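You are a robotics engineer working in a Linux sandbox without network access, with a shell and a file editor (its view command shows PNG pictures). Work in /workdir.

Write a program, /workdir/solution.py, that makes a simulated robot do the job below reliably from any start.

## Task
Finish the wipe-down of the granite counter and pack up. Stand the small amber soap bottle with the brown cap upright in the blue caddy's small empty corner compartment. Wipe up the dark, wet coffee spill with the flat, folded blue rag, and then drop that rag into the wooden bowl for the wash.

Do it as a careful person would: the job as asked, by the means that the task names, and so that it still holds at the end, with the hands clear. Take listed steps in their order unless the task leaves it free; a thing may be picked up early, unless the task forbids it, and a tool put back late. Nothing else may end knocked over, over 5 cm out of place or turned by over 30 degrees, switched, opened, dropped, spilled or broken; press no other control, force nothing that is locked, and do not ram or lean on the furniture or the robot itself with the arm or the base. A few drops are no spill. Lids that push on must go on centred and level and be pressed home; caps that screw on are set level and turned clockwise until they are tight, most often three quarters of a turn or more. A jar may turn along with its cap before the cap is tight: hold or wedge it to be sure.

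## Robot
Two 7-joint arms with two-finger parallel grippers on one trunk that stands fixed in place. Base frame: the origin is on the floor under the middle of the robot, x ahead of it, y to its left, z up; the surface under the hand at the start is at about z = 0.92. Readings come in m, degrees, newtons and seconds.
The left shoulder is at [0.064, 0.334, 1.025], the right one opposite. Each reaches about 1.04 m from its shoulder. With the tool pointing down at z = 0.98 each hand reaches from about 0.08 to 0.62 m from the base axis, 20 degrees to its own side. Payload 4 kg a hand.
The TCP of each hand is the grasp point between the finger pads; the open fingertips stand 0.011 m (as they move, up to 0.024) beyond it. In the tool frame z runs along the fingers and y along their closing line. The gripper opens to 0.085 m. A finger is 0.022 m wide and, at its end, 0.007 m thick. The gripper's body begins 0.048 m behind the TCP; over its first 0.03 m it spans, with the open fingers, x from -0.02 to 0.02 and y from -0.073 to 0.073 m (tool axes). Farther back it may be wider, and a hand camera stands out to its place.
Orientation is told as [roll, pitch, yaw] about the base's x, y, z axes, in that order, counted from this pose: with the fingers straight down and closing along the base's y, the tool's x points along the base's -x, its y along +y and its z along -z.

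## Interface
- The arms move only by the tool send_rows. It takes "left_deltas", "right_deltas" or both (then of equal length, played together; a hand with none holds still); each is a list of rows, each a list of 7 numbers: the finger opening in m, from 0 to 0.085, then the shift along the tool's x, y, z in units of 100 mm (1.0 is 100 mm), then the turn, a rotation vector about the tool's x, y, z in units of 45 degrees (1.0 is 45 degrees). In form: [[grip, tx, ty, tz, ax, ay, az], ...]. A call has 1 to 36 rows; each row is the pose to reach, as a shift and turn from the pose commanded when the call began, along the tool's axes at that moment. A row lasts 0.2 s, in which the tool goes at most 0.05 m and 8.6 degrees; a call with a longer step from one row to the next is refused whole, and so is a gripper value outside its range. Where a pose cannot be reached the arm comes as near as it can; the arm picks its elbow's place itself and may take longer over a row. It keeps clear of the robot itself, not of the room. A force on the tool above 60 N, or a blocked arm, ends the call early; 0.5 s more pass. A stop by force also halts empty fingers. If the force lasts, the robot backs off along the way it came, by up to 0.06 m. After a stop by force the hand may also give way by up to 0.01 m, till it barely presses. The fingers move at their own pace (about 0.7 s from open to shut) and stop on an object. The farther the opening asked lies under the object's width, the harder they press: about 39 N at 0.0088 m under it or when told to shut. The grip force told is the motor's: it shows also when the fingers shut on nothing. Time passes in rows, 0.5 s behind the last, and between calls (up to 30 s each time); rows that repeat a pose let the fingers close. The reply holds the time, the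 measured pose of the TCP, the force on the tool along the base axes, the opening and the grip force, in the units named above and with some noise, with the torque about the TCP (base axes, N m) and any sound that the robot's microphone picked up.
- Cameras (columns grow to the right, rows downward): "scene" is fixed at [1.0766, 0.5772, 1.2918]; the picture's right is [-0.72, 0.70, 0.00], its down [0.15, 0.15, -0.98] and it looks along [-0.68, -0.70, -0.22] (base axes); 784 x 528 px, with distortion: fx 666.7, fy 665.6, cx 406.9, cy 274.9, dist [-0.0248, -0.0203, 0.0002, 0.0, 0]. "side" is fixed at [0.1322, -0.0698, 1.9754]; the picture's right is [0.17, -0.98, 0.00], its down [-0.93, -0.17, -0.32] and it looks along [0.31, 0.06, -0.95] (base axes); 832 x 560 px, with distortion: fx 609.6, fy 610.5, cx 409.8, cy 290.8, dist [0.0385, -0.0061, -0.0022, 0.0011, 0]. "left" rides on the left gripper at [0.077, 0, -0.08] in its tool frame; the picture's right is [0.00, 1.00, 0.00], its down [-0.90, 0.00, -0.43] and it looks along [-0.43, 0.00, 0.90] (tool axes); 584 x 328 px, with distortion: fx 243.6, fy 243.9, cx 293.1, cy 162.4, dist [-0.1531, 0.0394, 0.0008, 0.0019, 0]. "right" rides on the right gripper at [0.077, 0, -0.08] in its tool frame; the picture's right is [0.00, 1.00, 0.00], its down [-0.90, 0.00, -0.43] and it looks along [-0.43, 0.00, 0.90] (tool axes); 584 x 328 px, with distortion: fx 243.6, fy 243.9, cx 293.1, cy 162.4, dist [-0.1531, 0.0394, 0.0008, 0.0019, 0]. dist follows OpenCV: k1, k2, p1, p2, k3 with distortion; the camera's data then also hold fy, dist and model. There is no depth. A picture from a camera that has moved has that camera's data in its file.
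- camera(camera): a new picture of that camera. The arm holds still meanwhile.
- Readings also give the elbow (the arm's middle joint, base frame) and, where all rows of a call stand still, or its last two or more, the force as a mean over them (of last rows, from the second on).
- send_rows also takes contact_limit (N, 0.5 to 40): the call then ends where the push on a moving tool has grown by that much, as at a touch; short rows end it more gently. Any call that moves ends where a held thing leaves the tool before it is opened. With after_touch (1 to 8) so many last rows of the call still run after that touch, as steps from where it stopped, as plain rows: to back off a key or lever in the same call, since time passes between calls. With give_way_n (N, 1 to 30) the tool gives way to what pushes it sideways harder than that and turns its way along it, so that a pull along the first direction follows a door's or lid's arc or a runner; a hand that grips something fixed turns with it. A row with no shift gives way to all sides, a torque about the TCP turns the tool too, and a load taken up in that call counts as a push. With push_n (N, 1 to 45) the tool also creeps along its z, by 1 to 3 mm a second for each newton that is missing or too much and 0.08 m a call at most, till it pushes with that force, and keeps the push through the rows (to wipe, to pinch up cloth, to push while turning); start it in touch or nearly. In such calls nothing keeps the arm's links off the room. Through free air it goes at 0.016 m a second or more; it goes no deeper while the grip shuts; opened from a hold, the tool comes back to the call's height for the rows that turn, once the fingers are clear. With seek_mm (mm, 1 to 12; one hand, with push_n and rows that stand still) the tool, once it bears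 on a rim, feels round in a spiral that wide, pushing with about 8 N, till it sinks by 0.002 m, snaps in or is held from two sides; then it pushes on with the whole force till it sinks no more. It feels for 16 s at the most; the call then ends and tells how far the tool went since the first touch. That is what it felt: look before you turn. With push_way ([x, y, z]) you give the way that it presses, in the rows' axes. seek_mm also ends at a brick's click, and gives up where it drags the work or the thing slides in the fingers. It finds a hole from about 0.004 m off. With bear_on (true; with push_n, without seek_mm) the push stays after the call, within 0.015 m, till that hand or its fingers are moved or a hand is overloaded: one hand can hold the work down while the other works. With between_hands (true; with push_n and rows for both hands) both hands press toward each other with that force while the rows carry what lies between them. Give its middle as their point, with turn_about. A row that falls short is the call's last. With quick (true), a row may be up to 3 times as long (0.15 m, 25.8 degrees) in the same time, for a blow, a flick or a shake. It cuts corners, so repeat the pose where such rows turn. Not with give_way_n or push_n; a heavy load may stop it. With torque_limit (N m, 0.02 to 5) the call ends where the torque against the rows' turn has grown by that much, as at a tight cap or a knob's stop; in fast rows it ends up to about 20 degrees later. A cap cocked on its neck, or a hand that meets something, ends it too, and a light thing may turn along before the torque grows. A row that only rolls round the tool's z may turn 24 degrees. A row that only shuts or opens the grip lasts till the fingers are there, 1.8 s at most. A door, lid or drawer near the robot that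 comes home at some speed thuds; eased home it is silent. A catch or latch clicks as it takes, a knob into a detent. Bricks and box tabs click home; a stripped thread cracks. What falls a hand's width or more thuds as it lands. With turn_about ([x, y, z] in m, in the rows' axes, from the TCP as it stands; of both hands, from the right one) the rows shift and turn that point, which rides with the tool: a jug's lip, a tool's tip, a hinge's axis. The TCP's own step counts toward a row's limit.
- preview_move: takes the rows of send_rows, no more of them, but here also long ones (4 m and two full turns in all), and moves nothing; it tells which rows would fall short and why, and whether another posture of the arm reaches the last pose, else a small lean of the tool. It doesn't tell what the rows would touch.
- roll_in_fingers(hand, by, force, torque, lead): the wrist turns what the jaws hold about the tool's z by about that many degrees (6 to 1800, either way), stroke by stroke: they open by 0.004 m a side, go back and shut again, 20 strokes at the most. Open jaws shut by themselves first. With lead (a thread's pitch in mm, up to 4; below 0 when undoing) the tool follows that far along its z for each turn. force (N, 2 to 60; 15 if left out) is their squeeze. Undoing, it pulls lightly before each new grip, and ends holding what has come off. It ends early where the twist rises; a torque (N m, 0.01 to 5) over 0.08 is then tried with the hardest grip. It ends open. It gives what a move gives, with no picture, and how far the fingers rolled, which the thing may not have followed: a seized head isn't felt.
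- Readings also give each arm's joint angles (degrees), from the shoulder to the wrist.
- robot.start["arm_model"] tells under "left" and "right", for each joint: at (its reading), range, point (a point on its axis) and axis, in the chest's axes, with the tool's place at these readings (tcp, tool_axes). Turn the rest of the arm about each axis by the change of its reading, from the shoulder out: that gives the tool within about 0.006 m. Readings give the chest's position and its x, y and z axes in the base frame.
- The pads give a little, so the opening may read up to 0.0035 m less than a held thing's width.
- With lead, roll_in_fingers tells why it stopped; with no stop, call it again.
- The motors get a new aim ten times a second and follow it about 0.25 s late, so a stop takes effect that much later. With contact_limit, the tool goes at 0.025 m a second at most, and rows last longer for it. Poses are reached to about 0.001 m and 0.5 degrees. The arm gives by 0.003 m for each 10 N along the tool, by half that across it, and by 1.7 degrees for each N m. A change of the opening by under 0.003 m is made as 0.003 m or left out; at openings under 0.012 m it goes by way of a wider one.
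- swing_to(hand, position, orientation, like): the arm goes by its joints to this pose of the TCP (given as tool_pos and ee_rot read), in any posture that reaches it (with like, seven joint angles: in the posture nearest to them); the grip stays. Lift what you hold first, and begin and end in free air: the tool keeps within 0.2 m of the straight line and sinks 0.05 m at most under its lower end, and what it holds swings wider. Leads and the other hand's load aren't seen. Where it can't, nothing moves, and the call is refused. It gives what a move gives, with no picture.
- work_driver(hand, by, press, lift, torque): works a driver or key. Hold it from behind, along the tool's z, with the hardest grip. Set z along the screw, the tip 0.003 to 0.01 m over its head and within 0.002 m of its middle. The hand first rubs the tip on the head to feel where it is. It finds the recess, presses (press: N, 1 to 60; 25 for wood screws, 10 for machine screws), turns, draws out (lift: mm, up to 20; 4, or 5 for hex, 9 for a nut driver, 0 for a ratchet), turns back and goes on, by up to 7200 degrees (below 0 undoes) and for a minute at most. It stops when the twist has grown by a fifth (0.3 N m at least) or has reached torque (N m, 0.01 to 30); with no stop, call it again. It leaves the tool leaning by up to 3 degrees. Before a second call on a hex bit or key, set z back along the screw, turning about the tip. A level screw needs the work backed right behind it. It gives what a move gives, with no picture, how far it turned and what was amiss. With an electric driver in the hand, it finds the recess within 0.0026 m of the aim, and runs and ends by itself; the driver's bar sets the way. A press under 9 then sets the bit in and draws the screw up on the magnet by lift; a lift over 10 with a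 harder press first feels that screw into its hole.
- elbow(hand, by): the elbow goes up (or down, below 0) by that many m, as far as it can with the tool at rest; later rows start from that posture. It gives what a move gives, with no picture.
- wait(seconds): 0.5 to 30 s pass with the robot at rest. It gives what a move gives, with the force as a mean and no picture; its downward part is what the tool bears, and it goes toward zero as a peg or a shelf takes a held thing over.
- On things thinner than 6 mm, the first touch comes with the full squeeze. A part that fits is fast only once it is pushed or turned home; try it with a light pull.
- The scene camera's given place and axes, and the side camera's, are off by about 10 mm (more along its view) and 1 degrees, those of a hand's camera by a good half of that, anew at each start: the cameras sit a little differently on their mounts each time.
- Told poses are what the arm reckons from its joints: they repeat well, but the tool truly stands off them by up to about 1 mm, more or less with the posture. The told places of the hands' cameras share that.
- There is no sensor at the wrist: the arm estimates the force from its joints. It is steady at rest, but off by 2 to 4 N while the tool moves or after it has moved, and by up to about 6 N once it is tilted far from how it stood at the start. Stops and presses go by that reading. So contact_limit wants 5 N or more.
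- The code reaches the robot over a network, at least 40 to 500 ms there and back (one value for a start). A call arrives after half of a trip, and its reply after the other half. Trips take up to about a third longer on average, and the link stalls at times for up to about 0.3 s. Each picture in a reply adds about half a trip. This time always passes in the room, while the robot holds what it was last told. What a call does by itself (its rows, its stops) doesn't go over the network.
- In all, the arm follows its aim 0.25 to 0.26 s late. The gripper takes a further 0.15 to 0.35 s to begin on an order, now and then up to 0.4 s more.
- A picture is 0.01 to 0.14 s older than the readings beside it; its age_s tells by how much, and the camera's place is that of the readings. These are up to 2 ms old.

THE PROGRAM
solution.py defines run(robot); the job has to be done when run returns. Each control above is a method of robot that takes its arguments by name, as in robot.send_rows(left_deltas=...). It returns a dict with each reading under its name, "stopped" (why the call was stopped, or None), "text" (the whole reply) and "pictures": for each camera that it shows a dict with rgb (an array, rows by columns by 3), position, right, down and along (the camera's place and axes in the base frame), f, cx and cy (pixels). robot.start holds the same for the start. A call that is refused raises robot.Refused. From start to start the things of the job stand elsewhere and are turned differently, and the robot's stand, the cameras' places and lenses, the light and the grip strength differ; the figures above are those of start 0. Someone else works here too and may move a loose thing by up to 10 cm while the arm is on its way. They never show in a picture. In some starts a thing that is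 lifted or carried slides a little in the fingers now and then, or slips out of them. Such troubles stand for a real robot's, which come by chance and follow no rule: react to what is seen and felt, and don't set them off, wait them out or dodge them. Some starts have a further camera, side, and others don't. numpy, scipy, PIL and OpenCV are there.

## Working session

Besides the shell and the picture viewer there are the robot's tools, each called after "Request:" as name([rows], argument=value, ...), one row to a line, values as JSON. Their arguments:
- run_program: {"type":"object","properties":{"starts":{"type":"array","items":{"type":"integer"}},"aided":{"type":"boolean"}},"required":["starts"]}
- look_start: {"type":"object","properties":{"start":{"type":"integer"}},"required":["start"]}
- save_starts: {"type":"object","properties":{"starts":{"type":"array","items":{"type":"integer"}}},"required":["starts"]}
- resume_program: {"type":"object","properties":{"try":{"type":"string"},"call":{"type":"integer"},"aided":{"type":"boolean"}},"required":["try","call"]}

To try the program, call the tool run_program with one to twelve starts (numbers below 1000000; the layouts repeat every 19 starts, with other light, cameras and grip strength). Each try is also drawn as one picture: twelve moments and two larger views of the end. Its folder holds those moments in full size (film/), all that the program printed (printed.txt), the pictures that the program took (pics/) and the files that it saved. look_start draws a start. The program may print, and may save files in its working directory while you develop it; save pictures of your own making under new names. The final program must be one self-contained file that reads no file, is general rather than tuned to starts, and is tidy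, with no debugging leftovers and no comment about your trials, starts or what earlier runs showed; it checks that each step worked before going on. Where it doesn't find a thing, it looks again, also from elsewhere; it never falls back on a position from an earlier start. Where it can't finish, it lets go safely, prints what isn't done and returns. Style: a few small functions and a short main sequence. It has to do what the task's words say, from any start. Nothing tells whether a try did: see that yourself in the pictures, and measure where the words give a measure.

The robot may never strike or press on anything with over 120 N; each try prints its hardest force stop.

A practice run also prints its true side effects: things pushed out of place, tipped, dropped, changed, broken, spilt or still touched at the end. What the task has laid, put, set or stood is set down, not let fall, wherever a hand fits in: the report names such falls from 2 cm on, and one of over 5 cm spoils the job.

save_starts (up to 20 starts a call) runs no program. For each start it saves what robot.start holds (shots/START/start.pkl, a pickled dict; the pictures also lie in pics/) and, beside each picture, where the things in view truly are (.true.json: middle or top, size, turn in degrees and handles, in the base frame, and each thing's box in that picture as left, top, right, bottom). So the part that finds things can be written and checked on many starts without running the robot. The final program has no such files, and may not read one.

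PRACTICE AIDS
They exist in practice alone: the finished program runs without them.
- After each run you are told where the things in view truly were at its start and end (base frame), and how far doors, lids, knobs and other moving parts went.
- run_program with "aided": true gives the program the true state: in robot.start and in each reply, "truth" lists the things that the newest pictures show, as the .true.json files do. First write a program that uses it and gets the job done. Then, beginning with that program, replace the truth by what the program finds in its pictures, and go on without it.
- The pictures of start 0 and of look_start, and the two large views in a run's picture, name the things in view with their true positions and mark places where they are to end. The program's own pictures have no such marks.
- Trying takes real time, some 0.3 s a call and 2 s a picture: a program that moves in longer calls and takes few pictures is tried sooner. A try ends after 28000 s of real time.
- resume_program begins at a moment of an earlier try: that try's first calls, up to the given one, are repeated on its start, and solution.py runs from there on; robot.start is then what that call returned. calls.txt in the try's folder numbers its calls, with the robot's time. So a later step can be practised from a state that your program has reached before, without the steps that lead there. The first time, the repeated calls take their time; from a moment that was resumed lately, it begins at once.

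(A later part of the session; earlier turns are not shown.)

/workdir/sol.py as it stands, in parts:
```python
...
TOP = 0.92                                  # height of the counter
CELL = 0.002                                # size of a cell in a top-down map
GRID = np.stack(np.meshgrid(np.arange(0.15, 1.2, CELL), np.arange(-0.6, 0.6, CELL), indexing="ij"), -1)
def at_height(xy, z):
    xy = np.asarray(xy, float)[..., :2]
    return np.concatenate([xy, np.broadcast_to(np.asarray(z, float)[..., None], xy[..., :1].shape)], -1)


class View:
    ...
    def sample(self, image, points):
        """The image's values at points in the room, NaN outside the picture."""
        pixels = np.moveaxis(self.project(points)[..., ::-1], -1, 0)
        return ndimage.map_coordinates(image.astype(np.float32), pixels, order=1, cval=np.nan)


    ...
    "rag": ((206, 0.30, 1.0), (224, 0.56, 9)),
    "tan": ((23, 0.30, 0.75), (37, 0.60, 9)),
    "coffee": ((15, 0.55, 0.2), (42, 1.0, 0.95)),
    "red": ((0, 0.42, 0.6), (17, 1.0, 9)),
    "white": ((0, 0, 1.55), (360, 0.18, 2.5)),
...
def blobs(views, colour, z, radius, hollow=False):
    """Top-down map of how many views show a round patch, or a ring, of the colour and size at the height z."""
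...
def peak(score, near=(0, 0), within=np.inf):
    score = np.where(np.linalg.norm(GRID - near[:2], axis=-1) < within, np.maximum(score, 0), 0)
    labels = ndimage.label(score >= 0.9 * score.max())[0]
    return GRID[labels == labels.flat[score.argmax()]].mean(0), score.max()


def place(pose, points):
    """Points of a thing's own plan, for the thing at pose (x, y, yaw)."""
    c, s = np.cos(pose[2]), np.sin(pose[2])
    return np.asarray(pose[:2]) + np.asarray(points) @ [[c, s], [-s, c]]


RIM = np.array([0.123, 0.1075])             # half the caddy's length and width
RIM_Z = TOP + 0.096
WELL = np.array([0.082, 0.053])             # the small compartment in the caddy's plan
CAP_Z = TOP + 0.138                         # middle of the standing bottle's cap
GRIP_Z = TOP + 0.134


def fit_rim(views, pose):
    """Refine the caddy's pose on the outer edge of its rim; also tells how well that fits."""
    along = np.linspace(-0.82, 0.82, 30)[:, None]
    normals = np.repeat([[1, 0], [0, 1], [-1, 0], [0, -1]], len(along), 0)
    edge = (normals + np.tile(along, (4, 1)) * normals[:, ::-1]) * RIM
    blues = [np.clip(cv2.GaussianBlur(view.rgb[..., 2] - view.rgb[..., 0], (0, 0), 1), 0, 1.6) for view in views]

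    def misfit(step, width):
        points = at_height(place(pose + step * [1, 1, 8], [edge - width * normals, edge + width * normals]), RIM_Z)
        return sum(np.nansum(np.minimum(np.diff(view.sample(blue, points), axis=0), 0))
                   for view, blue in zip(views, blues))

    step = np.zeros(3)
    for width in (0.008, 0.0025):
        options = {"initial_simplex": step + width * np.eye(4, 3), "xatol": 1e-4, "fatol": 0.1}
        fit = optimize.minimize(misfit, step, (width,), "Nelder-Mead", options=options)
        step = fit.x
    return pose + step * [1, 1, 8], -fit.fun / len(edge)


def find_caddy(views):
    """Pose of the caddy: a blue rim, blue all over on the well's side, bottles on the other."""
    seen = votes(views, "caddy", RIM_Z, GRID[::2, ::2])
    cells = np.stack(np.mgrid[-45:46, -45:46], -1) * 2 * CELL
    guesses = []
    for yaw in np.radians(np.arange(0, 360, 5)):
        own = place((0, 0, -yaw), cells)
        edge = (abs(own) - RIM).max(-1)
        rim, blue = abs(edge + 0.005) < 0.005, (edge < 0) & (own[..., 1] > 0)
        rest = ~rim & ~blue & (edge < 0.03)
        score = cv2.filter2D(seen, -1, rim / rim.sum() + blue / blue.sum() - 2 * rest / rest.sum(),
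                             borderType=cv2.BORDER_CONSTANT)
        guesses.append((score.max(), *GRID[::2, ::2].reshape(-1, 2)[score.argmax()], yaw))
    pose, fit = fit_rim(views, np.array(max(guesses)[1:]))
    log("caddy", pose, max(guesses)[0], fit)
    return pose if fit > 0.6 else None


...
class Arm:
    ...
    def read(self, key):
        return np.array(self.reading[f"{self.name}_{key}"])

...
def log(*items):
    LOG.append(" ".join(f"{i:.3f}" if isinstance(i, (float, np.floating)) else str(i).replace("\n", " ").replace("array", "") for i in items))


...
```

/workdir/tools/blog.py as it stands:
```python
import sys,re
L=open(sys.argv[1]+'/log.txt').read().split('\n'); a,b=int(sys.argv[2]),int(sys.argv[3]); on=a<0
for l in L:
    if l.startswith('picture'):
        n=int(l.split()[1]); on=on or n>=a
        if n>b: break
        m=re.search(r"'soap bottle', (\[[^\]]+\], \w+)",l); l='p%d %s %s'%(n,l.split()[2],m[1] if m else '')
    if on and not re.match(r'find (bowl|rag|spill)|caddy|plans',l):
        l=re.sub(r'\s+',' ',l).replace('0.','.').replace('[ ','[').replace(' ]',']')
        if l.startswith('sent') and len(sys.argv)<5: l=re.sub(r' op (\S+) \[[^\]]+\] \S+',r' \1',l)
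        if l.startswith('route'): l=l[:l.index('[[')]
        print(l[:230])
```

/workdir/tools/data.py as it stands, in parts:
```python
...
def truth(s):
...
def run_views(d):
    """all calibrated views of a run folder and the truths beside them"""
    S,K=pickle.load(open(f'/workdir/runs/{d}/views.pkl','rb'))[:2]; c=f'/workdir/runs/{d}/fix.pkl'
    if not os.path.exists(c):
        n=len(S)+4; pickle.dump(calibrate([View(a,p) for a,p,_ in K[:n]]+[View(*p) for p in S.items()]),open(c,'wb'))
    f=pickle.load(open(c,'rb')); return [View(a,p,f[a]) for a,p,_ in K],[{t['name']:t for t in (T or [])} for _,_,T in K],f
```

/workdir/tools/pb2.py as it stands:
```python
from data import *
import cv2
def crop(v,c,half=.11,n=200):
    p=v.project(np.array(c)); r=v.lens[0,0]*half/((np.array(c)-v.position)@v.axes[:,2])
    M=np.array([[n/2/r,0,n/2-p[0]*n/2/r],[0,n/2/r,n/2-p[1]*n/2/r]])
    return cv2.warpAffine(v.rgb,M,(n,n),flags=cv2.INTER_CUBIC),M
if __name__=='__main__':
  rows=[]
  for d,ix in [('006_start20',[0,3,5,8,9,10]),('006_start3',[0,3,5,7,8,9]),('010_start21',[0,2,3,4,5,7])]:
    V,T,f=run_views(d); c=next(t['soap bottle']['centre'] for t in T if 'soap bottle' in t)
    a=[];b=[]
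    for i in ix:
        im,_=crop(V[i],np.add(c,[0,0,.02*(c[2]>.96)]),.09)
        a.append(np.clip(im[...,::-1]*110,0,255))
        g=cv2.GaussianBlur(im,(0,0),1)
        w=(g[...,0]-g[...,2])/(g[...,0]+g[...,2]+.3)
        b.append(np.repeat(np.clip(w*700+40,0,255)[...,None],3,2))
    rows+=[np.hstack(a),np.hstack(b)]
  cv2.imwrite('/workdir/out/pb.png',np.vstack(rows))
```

View /workdir/out/pb.png

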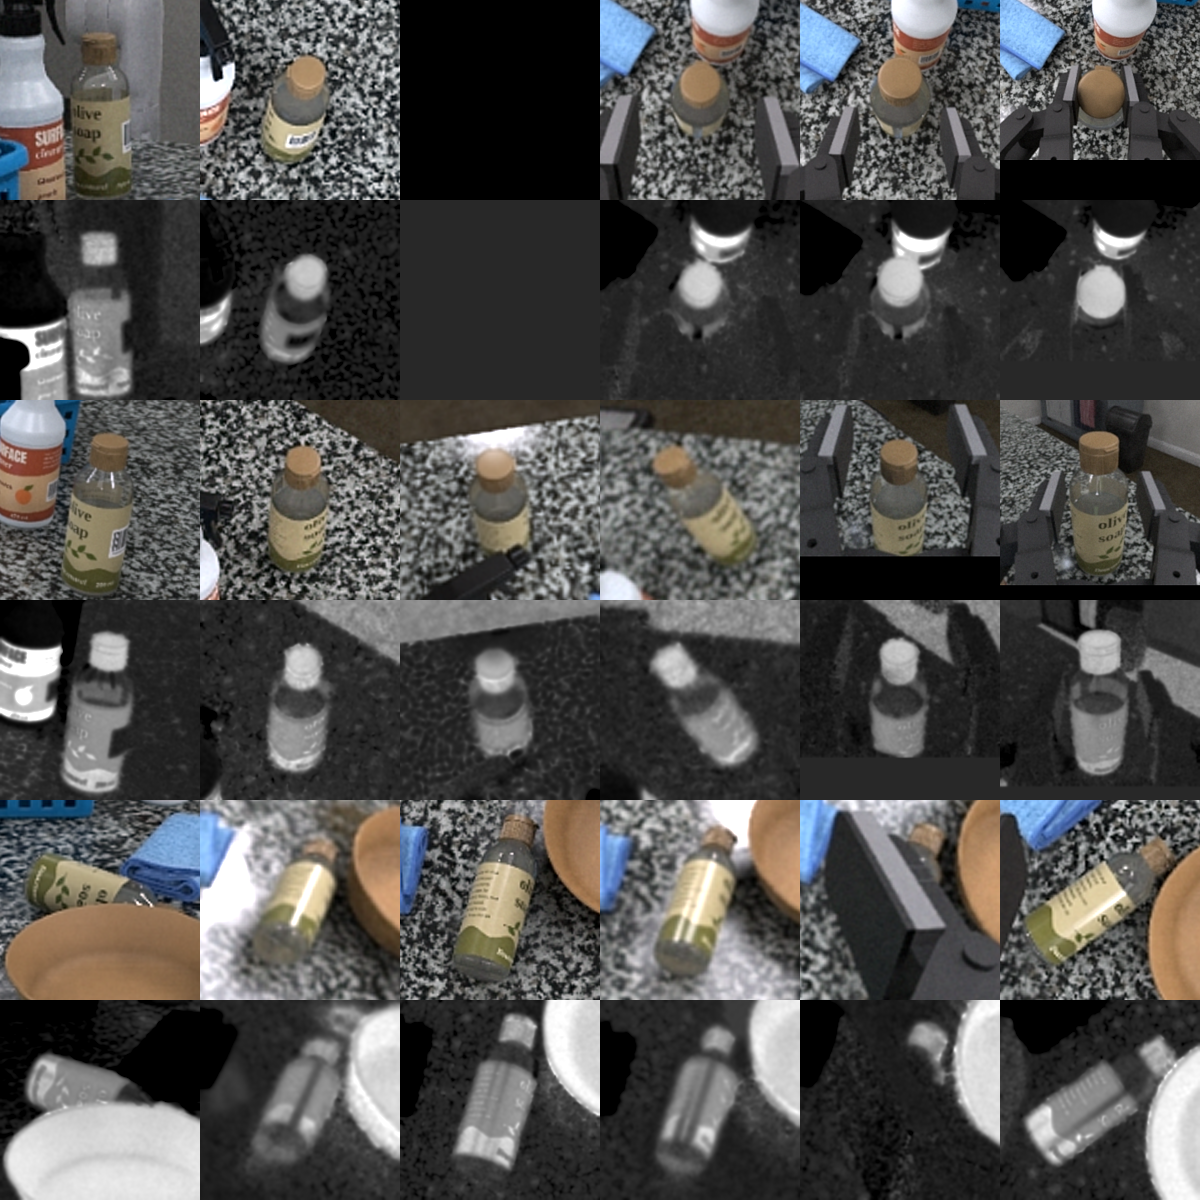

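```bash
cd /workdir; cp sol.py tools/sol_v2.py
python3 - <<'E'
import re
s=open('/workdir/sol.py').read()
s=s.replace("ndimage.map_coordinates(image.astype(np.float32), pixels,","ndimage.map_coordinates(image, pixels,")
s=s.replace('''    "tan": ((23, 0.30, 0.75), (37, 0.60, 9)),
''','''    "tan": ((23, 0.30, 0.75), (37, 0.60, 9)),
    "label": ((38, 0.20, 0.6), (70, 0.70, 9)),
''')
old=s[s.index("def fit_rim(views, pose):"):s.index("def find_caddy(views):")]
new='''def fit_edges(views, images, edges, size, widths):
    """Shift a model till the images are bright just inside its edges and dark just outside; also tells how well.

    edges(view, shift, margin) gives points on the model's edges, moved outward by the margin.
    """
    def misfit(shift, width):
        contrasts = [np.diff(view.sample(image, np.array([edges(view, shift, -width), edges(view, shift, width)])), axis=0)
                     for view, image in zip(views, images)]
        return np.nan_to_num(contrasts).clip(-1, 0).mean((1, 2)).sum() + 20 * shift @ shift

    shift = np.zeros(size)
    for width in widths:
        options = {"initial_simplex": shift + width * np.eye(size + 1, size), "xatol": 2e-4, "fatol": 0.002}
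        fit = optimize.minimize(misfit, shift, (width,), "Nelder-Mead", options=options)
        shift = fit.x
    return shift, -fit.fun


def fit_rim(views, pose):
    """Refine the caddy's pose on the outer edge of its rim; also tells how well that fits."""
    along = np.linspace(-0.82, 0.82, 30)[:, None]
    normals = np.repeat([[1, 0], [0, 1], [-1, 0], [0, -1]], len(along), 0)
    edge = (normals + np.tile(along, (4, 1)) * normals[:, ::-1]) * RIM
    blues = [np.clip(cv2.GaussianBlur(view.rgb[..., 2] - view.rgb[..., 0], (0, 0), 1) / 1.6, 0, 1) for view in views]

    def edges(view, shift, margin):
        return at_height(place(pose + shift * [1, 1, 8], edge + margin * normals), RIM_Z)

    shift, quality = fit_edges(views, blues, edges, 3, (0.008, 0.0025))
    return pose + shift * [1, 1, 8], quality


def unit(vector):
    return vector / np.linalg.norm(vector)


# Half of a cylinder's outline, in radii across and away from the eye and in half lengths along its axis.
OUTLINE = np.array([(np.cos(a), np.sin(a), 1) for a in np.linspace(0.2, np.pi - 0.2, 10)]
                   + [(1, 0, along) for along in np.linspace(-0.8, 0.8, 10)])
PARTS = [(0, 0.015, 0.012), (0.09, 0.026, 0.038)]   # cap and label: depth under the cap's middle, radius, half length


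def fit_bottle(views, bottle, slide=False):
    """Refine the bottle's pose (cap's middle, foot) on the outlines of cap and label, freely or only sliding it."""
    ways = np.tile(np.eye(2, 3), 2) if slide else np.eye(6)
    smooth = [cv2.GaussianBlur(view.rgb, (0, 0), 0.8) for view in views]
    warmths = [np.clip(5 * (rgb[..., 0] - rgb[..., 2]) / (rgb[..., 0] + rgb[..., 2] + 0.3), 0, 1.2) for rgb in smooth]

    def moved(shift):
        cap, foot = bottle + (shift @ ways).reshape(2, 3)
        return cap, unit(cap - foot)

    def edges(view, shift, margin):
        cap, axis = moved(shift)
        sight = cap - view.position
        away = unit(sight - axis * (sight @ axis))
        frame = np.array([np.cross(away, axis), away, -axis * np.sign(sight @ axis)])
        return np.vstack([cap - depth * axis + side * OUTLINE * (np.array([radius, radius, half]) + margin) @ frame
                          for depth, radius, half in PARTS for side in (1, -1)])

    shift, quality = fit_edges(views, warmths, edges, len(ways), (0.007, 0.0025))
    cap, axis = moved(shift)
    return np.array([cap, cap - CAP * axis]), quality


'''
s=s.replace(old,new)
s=s.replace("CAP_Z = TOP + 0.138                         # middle of the standing bottle's cap\n","CAP = 0.138                                 # from the bottle's foot to the middle of its cap\nCAP_Z = TOP + CAP\n")
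s=s.replace("return pose if fit > 0.6 else None","return pose if fit > 0.4 else None")
open('/workdir/sol.py','w').write(s)
E
cd tools; cat > tb.py <<'E'
from data import *
import sol,time
def up(xy): return np.array([[*xy[:2],TOP+CAP],[*xy[:2],TOP]])
if __name__=='__main__':
  D=[]
  for d in ['006_start20','006_start21','006_start29','006_start3','006_start32','006_start7']:
    V,T,f=run_views(d); c=np.array(next(t['soap bottle']['centre'] for t in T if 'soap bottle' in t)); D.append((d,V,c))
  rng=np.random.default_rng(0)
  for parts in eval(sys.argv[1]):
    sol.PARTS[:]=parts; print(parts)
    for d,V,c in D:
        t=time.time(); b0=up(c)+np.r_[rng.normal(size=2)*.004,0]
        b,q=fit_bottle(V[:8],b0); o=[d[4:],'free',((b-up(c))*1e3).ravel().round(0),'%.2f'%q]
        for ix in ([range(8),[8],[8,9]] if d!='006_start7' else [range(8),[8]]):
            b,q=fit_bottle([V[i] for i in ix],b0,True); o+=[((b-up(c))*1e3)[0,:2].round(1),'%.2f'%q]
        print(*o,'%.1fs'%(time.time()-t))
E
python3 tb.py "[[(0,.015,.012),(.09,.026,.038)],[(0,.015,.012),(.095,.026,.038)]]"
```

```text
[(0, 0.015, 0.012), (0.09, 0.026, 0.038)]
start20 free [ 1.  0. -1.  1.  2. -1.] 2.65 [1.2 0.7] 2.63 [1.1 0.6] 0.41 [1.  0.4] 0.85 1.4s
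start21 free [ 0. -0. -0. -1. -0. -0.] 2.79 [-0.1 -0.3] 2.77 [0.1 1.3] 0.56 [-0.1  1.1] 1.13 1.3s
start29 free [-1. -2. -0. -1.  1. -0.] 2.42 [-1.1 -1. ] 2.40 [-1.2 -1.9] 0.43 [-1.2 -2.1] 0.86 0.9s
start3 free [ 1.  1. -0.  1.  0. -0.] 2.38 [0.4 0.7] 2.38 [-0.4  1.8] 0.56 [-0.5  1.2] 1.21 0.8s
start32 free [-0.  1.  1. -0.  2.  1.] 2.31 [-0.2  0.5] 2.31 [1.5 1.6] 0.51 [1.3 1.1] 0.98 1.0s
start7 free [-0. -1. -0. -0. -3. -0.] 2.23 [-0.2 -1.3] 2.22 [-1.2 -0. ] 0.49 0.6s
[(0, 0.015, 0.012), (0.095, 0.026, 0.038)]
start20 free [1. 0. 1. 0. 1. 1.] 2.63 [0.9 0.4] 2.61 [1.1 0.8] 0.41 [1.  0.3] 0.83 1.0s
start21 free [ 0. -0.  0. -1.  0.  0.] 2.76 [ 0.3 -0.3] 2.75 [0.1 1.3] 0.55 [-0.1  1. ] 1.12 0.9s
start29 free [-1. -1.  1. -2. -1.  1.] 2.40 [-1.3 -1.8] 2.38 [ 5.6 -6.3] 0.35 [-1.2 -2.1] 0.85 0.9s
start3 free [0. 1. 1. 1. 1. 1.] 2.42 [0.6 1. ] 2.40 [-0.2  2. ] 0.56 [-0.   1.6] 1.21 1.0s
start32 free [-0.  1.  2. -0. -0.  2.] 2.29 [-0.2  0.2] 2.27 [1.4 1.6] 0.51 [1.4 1.2] 0.98 1.4s
start7 free [-1. -1.  2.  0. -1.  2.] 2.21 [ 0.1 -0.9] 2.18 [-1.3  0.1] 0.49 1.0s
```

```bash
cd /workdir/tools; cat > tb2.py <<'E'
from tb import *
D=[]
for d in ['006_start20','006_start21','006_start29','006_start3','006_start32','006_start7']:
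    V,T,f=run_views(d); c=np.array(next(t['soap bottle']['centre'] for t in T if 'soap bottle' in t)); D.append((V[:9 if d=='006_start7' else 10],c))
cap={}
def fe(views,images,edges,size,widths):
    cap['f']=(views,images,edges,size); return np.zeros(size),0
F=[]
for V,c in D:
    b,q=fit_bottle(V,up(c),True); o=sol.fit_edges; sol.fit_edges=fe; fit_bottle(V,b); sol.fit_edges=o; F.append(cap['f'])
def Q(p,w=.0025):
    sol.PARTS[:]=p.reshape(2,3); s=0
    for views,images,edges,size in F:
        z=np.zeros(size); s+=np.nan_to_num([np.diff(v.sample(im,np.array([edges(v,z,-w),edges(v,z,w)])),axis=0) for v,im in zip(views,images)]).clip(-1,0).mean((1,2)).sum()
    return s/len(F)
p=np.array([0,.015,.012,.09,.026,.038]); r=optimize.minimize(Q,p,method='Nelder-Mead',options=dict(initial_simplex=p+.003*np.eye(7,6),xatol=1e-4,fatol=1e-3)); print(Q(p),r.fun,r.x*1e3)
E
python3 tb2.py; cd ..; for d in 006_start20 006_start29 006_start32 006_start3 006_start21; do echo $d; python3 tools/blog.py runs/$d 8 40 | grep -E "^p|refit|TROUBLE" | awk '{printf "%s; ", $0}' | sed -E 's/p[0-9]+ (left|right|side) ; //g' | cut -c1-900; echo; done
```

```text
-3.3510516 -3.46075701713562 [-0.476 15.192 10.697 85.952 26.271 44.034]
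006_start20
p8 right [.399, -.175, .99], 0; p9 right [.399, -.175, .99], 0; p10 right [.399, -.175, .991], 0; p11 scene [.764, -.209, 1.117], 1; p12 right [.763, -.208, 1.117], 1; p13 left [.763, -.208, 1.117], 1; p14 side [.763, -.208, 1.117], 1; refit (([.682, -.242, 6.174]), np.float64(.6375665028889974)); p15 right [.764, -.207, .995], 1; p16 scene [.764, -.206, .994], 0; p17 right [.764, -.206, .994], 0; p18 left [.764, -.206, .994], 0; p19 side [.764, -.206, .994], 0; p20 left [.764, -.206, .994], 0; p21 left [.764, -.206, .994], 0; p22 right [.764, -.206, .994], 0; p23 right [.764, -.206, .994], 0; p24 left [.764, -.206, .994], 0; p25 scene [.764, -.206, .994], 0; p26 right [.764, -.206, .994], 0; p27 left [.764, -.206, .994], 0; p28 side [.764, -.206, .994], 0; p29 scene [.764, -.206, .994], 0; p30 right [.764, -.206, .994], 0; p31 left [.764, -.206, .994], 0; p32 side [.764, -.206, .994], 0

006_start29
p8 right [.393, -.287, .99], 0; p9 right [.393, -.287, .99], 0; p10 right [.393, -.291, .991], 2; p11 scene [.762, -.312, 1.118], 3; p12 right [.762, -.312, 1.118], 3; p13 left [.762, -.312, 1.118], 3; p14 side [.762, -.312, 1.118], 3; refit (([.68 , -.339, 6.179]), np.float64(.7267946243286133)); p15 right [.762, -.313, 1.085], 3; TROUBLE the bottle did not go into the compartment; p16 scene [.391, -.294, .99], 0; p17 right [.391, -.294, .99], 0; p18 left [.391, -.294, .99], 0; p19 side [.391, -.294, .99], 0; p20 left [.391, -.294, .99], 0; p21 left [.391, -.294, .99], 0; p22 right [.391, -.294, .99], 0; p23 right [.391, -.294, .99], 0; p24 right [.391, -.294, .99], 0; p25 right [.391, -.294, .99], 0; p26 right [.393, -.295, .99], 0; p27 scene [.765, -.312, 1.117], 1; p28 right [.765, -.312, 1.118], 1; p29 left [.765, -.312, 1.118], 1; p30 side [.765, -.312, 1.118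], 1; refit (([.68 , -.

006_start32
p8 right [.436, -.288, .99], 0; p9 right [.436, -.288, .99], 0; p10 right [.435, -.289, .99], 0; p11 scene [.761, -.205, 1.118], 1; p12 right [.761, -.205, 1.118], 1; p13 left [.761, -.205, 1.118], 1; p14 side [.761, -.205, 1.118], 1; refit (([.681, -.24 , 6.188]), np.float64(.7031823476155599)); p15 right [.761, -.207, 1.086], 1; TROUBLE the bottle did not go into the compartment; p16 scene [.434, -.292, .99], 0; p17 right [.434, -.292, .99], 0; p18 left [.434, -.292, .99], 0; p19 side [.434, -.292, .99], 0; p20 left [.434, -.292, .99], 0; p21 left [.434, -.292, .99], 0; p22 right [.434, -.292, .99], 0; p23 right [.434, -.292, .99], 0; p24 right [.434, -.292, .99], 0; p25 right [.434, -.292, .99], 0; p26 right [.435, -.292, .99], 0; p27 scene [.765, -.21, 1.118], 1; p28 right [.765, -.21, 1.118], 1; p29 left [.765, -.21, 1.118], 1; p30 side [.765, -.21, 1.118], 1; refit (([.681, -.239, 

006_start3
p8 right [.938, .164, .99], 0; p9 right [.938, .164, .99], 0; p10 right [.938, .164, .991], 0; p11 scene [.52, .201, 1.127], 1; p12 right [.52, .201, 1.127], 1; p13 left [.52, .201, 1.127], 1; p14 side [.52, .201, 1.127], 1; refit (([.621, .257, 3.035]), np.float64(.6862316767374674)); p15 right [.521, .2, 1.09], 0; TROUBLE the bottle did not go into the compartment; TROUBLE the hand did not get where it was sent; TROUBLE the hand did not get where it was sent; 

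006_start21
p8 right [.581, .073, .99], 0; p9 right [.581, .073, .99], 0; p10 right [.58, .072, .991], 0; TROUBLE the bottle is not in the hand; p11 scene [.557, .118, .993], 25; p12 right [.557, .118, .993], 25; p13 left [.557, .118, .993], 25; p14 side [.557, .118, .993], 25; p15 left [.557, .118, .993], 25; p16 left [.557, .118, .993], 25; p17 right [.557, .118, .993], 25; p18 right [.557, .118, .993], 25; p19 right [.557, .118, .993], 25; p20 right [.557, .118, .993], 25; p21 right [.557, .118, .993], 25; TROUBLE the bottle is not in the hand; p22 scene [.492, .036, .991], 1; p23 right [.492, .036, .991], 1; p24 left [.492, .036, .991], 1; p25 side [.492, .036, .991], 1; p26 left [.492, .036, .991], 1; p27 left [.492, .036, .991], 1; p28 right [.492, .036, .991], 1; p29 right [.492, .036, .991], 1; p30 right [.492, .036, .991], 1; p31 right [.492, .036, .991], 1; p32 right [.49, .036, .991], 2; 
```

```bash
cd /workdir/tools; sed -i 's/^PARTS = \[(0, 0.015, 0.012), (0.09, 0.026, 0.038)\]/PARTS = [(0, 0.015, 0.011), (0.086, 0.026, 0.044)]/' ../sol.py; cat > tb3.py <<'E'
from tb import *
for d,i,tip,s in [('006_start20',11,0,20),('006_start29',11,0,29),('006_start29',27,0,29),('006_start32',11,0,32),('006_start32',27,0,32),('006_start3',11,0,3)]:
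    V,T,f=run_views(d); t=T[i]['soap bottle']; c=np.array(t['centre']); H=V[i:i+4]
    b0=up(c)+[0,0,c[2]-.9905]+[.004,-.003,.003]
    o=[]
    for vs in (H,[v for v in H if v.name!='side'],[v for v in H if v.name in('left','right')]):
        b,q=fit_bottle(vs,b0); ax=unit(b[0]-b[1]); o+=[((b[1]+.0705*ax-c)*1e3).round(0),(np.degrees(ax[:2])).round(1),'%.2f |'%q]
    print(d[4:],'tilt',t['tilt'],*o)
    tr=truth(s); P=np.r_[tr['caddy'],tr['yaw']]
    o=[]
    for vs in (V[:8],H,[v for v in H if v.name!='side']):
        p,q=fit_rim(vs,P); o+=[((p-P)*[1e3,1e3,57]).round(1),'%.2f |'%q]
    p=find_caddy(H); o+=[None if p is None else (p-P)[:2]*1e3]
    print('    rim',*o)
E
python3 tb3.py
```

```text
start20 tilt 1 [2. 1. 0.] [-1.3 -1.3] 1.25 | [1. 1. 1.] [-0.4 -1.8] 1.21 | [ 2. -1.  2.] [-1.8  0.9] 0.88 |
    rim [ 1.5  1.3 -0.2] 1.22 | [ 2.8 14.5 -0.2] 0.39 | [ 2.4 13.6  0.3] 0.24 | None
start29 tilt 3 [-0.  3.  1.] [ 1.5 -2.8] 1.24 | [-0.  3.  1.] [ 1.4 -2.7] 1.24 | [-1.  5.  6.] [ 2.4 -4.4] 0.84 |
    rim [-1.   1.2 -0.2] 1.30 | [ 1.1 17.8  0. ] 0.45 | [ 0.5 11.5  0.2] 0.35 | [ 1.209 17.843]
start29 tilt 1 [1. 3. 1.] [-1.3 -1.8] 1.27 | [1. 3. 1.] [-1.3 -1.8] 1.26 | [2. 3. 4.] [-1.8 -2.2] 0.87 |
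    rim [-1.   1.2 -0.2] 1.30 | [ 1.1 18.3  0. ] 0.46 | [ 0.4 11.6  0.2] 0.34 | [ 1.161 18.145]
start32 tilt 1 [-0.  1.  0.] [-0.1 -0.8] 1.40 | [-1.  1. -0.] [ 0.5 -0.9] 1.27 | [-1.  3.  4.] [ 0.9 -2.1] 0.86 |
    rim [ 0.1  2.2 -0.1] 1.44 | [ 1.7 16.7  0.6] 0.43 | [ 1.5 15.5  0.7] 0.36 | [ 1.683 16.834]
start32 tilt 1 [-0.  1.  0.] [-0.7 -0.6] 1.45 | [-0.  2. -0.] [-0.7 -0.7] 1.32 | [-1.  3.  3.] [-0.  -1.7] 0.88 |
    rim [ 0.1  2.2 -0.1] 1.44 | [ 1.7 17.3  0.6] 0.45 | [ 1.4 15.4  0.6] 0.35 | [ 1.685 17.57 ]
start3 tilt 1 [-0.  1.  1.] [-0.2  0. ] 1.56 | [ 1. -1.  1.] [-1.1  1. ] 1.10 | [0. 1. 4.] [-0.8  0.1] 0.80 |
    rim [-0.1 -0.5  0. ] 1.54 | [-0.2  0.1 -0.1] 0.43 | [-2.9  0.6  0. ] 0.24 | [-0.174  0.05 ]
```

```bash
cd /workdir; python3 - <<'E'
s=open('/workdir/sol.py').read()
new='''def standing(xy):
    return at_height([xy, xy], [TOP + CAP, TOP])


def find_bottle(views, well):
    """Pose of the bottle, be it standing, leaning or lying on the counter, or in the well."""
    guesses = []
    for tilt in np.radians([0, 22, 45, 90]):
        foot = TOP + 0.026 * np.sin(tilt)
        caps = blobs(views, "tan", foot + CAP * np.cos(tilt), 0.017).clip(0)
        labels = blobs(views, "label", foot + (CAP - 0.086) * np.cos(tilt), 0.035).clip(0)
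        for turn in np.radians(np.arange(0, 360, 15 if tilt else 360)):
            axis = np.array([np.cos(turn) * np.sin(tilt), np.sin(turn) * np.sin(tilt), np.cos(tilt)])
            score = caps * np.roll(labels, np.round(0.086 * axis[:2] / CELL).astype(int), (0, 1))
            cap = at_height(GRID.reshape(-1, 2)[score.argmax()], foot + CAP * axis[2])
            guesses.append((score.max(), np.array([cap, cap - CAP * axis])))
    best = max(guesses, key=lambda guess: guess[0])
    fits = [fit_bottle(views, guess) for guess in (best[1], standing(well))]
    log("bottle", best, fits)
    bottle, quality = max(fits, key=lambda fit: fit[1])
    return bottle if quality > 0.5 else None


def find_caddy(views):'''
s=s.replace("def find_caddy(views):",new)
open('/workdir/sol.py','w').write(s)
E
cd tools; cat > tb4.py <<'E'
from tb import *
sol.log=lambda *a:L.append(a); L=[]
cases=[('006_start20',0),('006_start20',16),('006_start21',0),('006_start21',11),('006_start21',22),('006_start29',16),('006_start3',0),('006_start32',0),('006_start7',0),('010_start21',0),('010_start40',0),('006_start29',53),('006_start32',53),('006_start7',55),('006_start21',59)]
for d,i in cases:
    V,T,f=run_views(d); t=T[i]['soap bottle']; c=np.array(t['centre']); tr=truth(int(d.split('start')[1])); o=[]
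    for vs in (V[i:i+8],[v for v in V[i:i+8] if v.name in('left','right')]):
        t0=time.time(); b=find_bottle(vs,tr['well']+[.002,.003]); _,best,fits=L[-1]
        b=max(fits,key=lambda f:f[1])[0]; ax=unit(b[0]-b[1])
        o+=[((b[1]+.0705*ax-c)*1e3).round(0),'tilt %.0f dir %.0f'%(np.degrees(np.arccos(ax[2])),np.degrees(np.arctan2(ax[1],ax[0]))),'s%.1f q %.2f %.2f |'%(best[0],fits[0][1],fits[1][1])]
    print(d[4:],i,t['tilt'],*o,'%.0fs'%(time.time()-t0))
E
python3 tb4.py
```

```text
start20 0 0 [1. 1. 0.] tilt 1 dir -67 s8.1 q 2.69 0.04 | [1. 0. 0.] tilt 1 dir -76 s3.4 q 1.60 0.00 | 4s
start20 16 0 [ 3. -2.  1.] tilt 2 dir 119 s3.5 q 1.29 2.16 | [  8. -14.   2.] tilt 12 dir 111 s2.1 q 0.70 1.26 | 4s
start21 0 0 [-0. -0.  0.] tilt 0 dir -28 s13.0 q 2.91 0.00 | [-0. -1.  0.] tilt 0 dir -3 s6.4 q 1.99 0.00 | 4s
start21 11 25 [ 1. -0. -0.] tilt 24 dir 61 s23.8 q 3.63 0.09 | [ 1. -1.  0.] tilt 24 dir 61 s12.7 q 2.57 0.09 | 4s
start21 22 1 [ 0.  2. -0.] tilt 2 dir -96 s7.3 q 2.77 0.05 | [ 0.  1. -0.] tilt 1 dir -102 s4.2 q 1.85 0.05 | 5s
start29 16 0 [-1. -0.  2.] tilt 0 dir -95 s11.8 q 2.43 0.00 | [ 37.   3. -47.] tilt 88 dir 12 s5.3 q 0.84 0.00 | 4s
start3 0 0 [1. 1. 1.] tilt 0 dir 145 s13.6 q 2.46 0.01 | [-0.  1.  2.] tilt 0 dir 36 s4.6 q 1.10 0.00 | 3s
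start32 0 0 [-0.  1.  1.] tilt 0 dir -83 s11.6 q 2.37 0.00 | [-0.  1.  1.] tilt 0 dir -87 s4.8 q 1.42 0.00 | 3s
start7 0 0 [-40.  -5. -44.] tilt 90 dir -168 s11.4 q 1.21 0.00 | [-30.  -4. -52.] tilt 86 dir -167 s4.2 q 0.73 0.00 | 3s
start21 0 91 [0. 1. 0.] tilt 89 dir -43 s16.0 q 2.63 -0.00 | [-0.  0.  3.] tilt 90 dir -43 s7.8 q 1.81 -0.00 | 4s
start40 0 90 [-1. -2.  0.] tilt 91 dir 99 s13.7 q 2.38 0.00 | [-1. -2.  0.] tilt 91 dir 99 s7.8 q 1.81 0.00 | 2s
start29 53 0 [ 8. -4.  1.] tilt 8 dir 159 s5.7 q 1.25 2.00 | [9. 5. 2.] tilt 9 dir -161 s3.9 q 0.95 1.14 | 4s
start32 53 0 [14. -7.  4.] tilt 13 dir 145 s2.4 q 2.25 2.32 | [8. 7. 1.] tilt 7 dir -144 s1.6 q 1.32 1.52 | 6s
start7 55 0 [6. 3. 1.] tilt 7 dir -147 s1.8 q 1.30 2.31 | [8. 7. 1.] tilt 11 dir -139 s1.3 q 0.84 1.43 | 3s
start21 59 0 [ 7. -2.  1.] tilt 6 dir 162 s3.2 q 2.25 2.39 | [ 237. -415.  -49.] tilt 78 dir -103 s2.7 q 1.58 1.40 | 3s
```

```bash
cd /workdir; python3 - <<'E'
s=open('/workdir/sol.py').read()
old=s[s.index("def find_bottle(views, well):"):s.index("def find_caddy(views):")]
new='''def guess_bottle(views, tilt):
    """The pose with this tilt, foot on the counter, at which most views show a cap and a label."""
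    height = TOP + 0.026 * np.sin(tilt) + CAP * np.cos(tilt)
    caps = blobs(views, "tan", height, 0.017).clip(0)
    labels = blobs(views, "label", height - LABEL * np.cos(tilt), 0.035).clip(0)
    axes = [np.array([np.cos(turn) * np.sin(tilt), np.sin(turn) * np.sin(tilt), np.cos(tilt)])
            for turn in np.radians(np.arange(0, 360, 15))]
    peaks = [peak(caps * np.roll(labels, np.round(LABEL * axis[:2] / CELL).astype(int), (0, 1))) for axis in axes]
    (xy, _), axis = max(zip(peaks, axes), key=lambda pair: pair[0][1])
    return at_height(xy, height) - [0 * axis, CAP * axis]


def find_bottle(views, well):
    """Pose of the bottle, be it in the well or standing, leaning or lying on the counter."""
    guesses = [standing(well), *(guess_bottle(views, tilt) for tilt in np.radians([0, 22, 45, 90]))]
    fits = [fit_bottle(views, guess) for guess in guesses]
    log("bottle", [(b[0], round(q, 2)) for b, q in fits])
    bottle, quality = max(fits, key=lambda fit: fit[1])
    return bottle if quality > 0.5 else None


'''
s=s.replace(old,new).replace("(0.086, 0.026, 0.044)]","(LABEL, 0.026, 0.044)]").replace("CAP_Z = TOP + CAP\n","LABEL = 0.086                               # from the middle of its label to that of its cap\nCAP_Z = TOP + CAP\n")
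open('/workdir/sol.py','w').write(s)
E
cd tools; cat > tb5.py <<'E'
from tb import *
from pb2 import crop
sol.log=lambda *a:L.append(a); L=[]
V,T,f=run_views('006_start21'); vs=V[59:67]
b=find_bottle([v for v in vs if v.name in('left','right')],truth(21)['well']); print(L[-1],b)
cv2.imwrite('/workdir/out/pb.png',np.hstack([np.clip(crop(v,b.mean(0),.15,150)[0][...,::-1]*110,0,255).astype(np.uint8) for v in vs]))
E
python3 tb5.py
```

```text
('bottle', [(array([0.531, 0.215, 1.062]), np.float64(1.4)), (array([ 0.723, -0.131,  1.007]), np.float64(0.8)), (array([ 0.747, -0.182,  1.028]), np.float64(0.86)), (array([ 0.747, -0.192,  1.022]), np.float64(0.6)), (array([ 0.752, -0.267,  0.961]), np.float64(1.63))]) [[ 0.752 -0.267  0.961]
 [ 0.795 -0.143  0.917]]
```

View /workdir/out/pb.png

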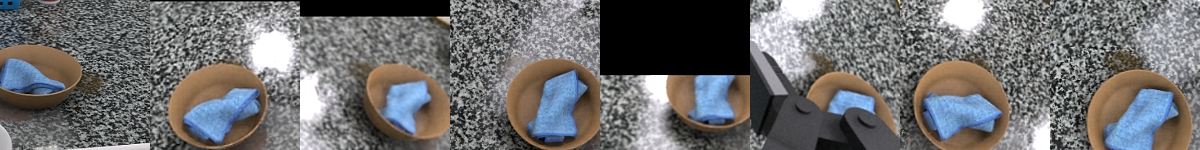

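```bash
cd /workdir/tools; cat > td.py <<'E'
from data import *
def top(vs,x0=.2,x1=1.15,y0=-.6,y1=.6,c=.002):
    G=np.stack(np.meshgrid(np.arange(x1,x0,-c),np.arange(y1,y0,-c),indexing='ij'),-1)
    M=np.array([[v.sample(np.ascontiguousarray(v.rgb[...,k]),at_height(G,TOP)) for k in range(3)] for v in vs])
    import warnings; warnings.simplefilter('ignore')
    return np.clip(np.nan_to_num(np.nanmedian(M,0)).transpose(1,2,0)[...,::-1]*110,0,255).astype(np.uint8)
if __name__=='__main__':
    o=[]
    for a in sys.argv[1:]:
        d,i=a.split(':'); V,T,f=run_views(d); n=len(f)+4; i=int(i); o.append(top(V[i:][:n]))
    cv2.imwrite('/workdir/out/td.png',np.hstack(o))
E
python3 td.py 006_start21:0 006_start21:59
```

```text
(no output)
```

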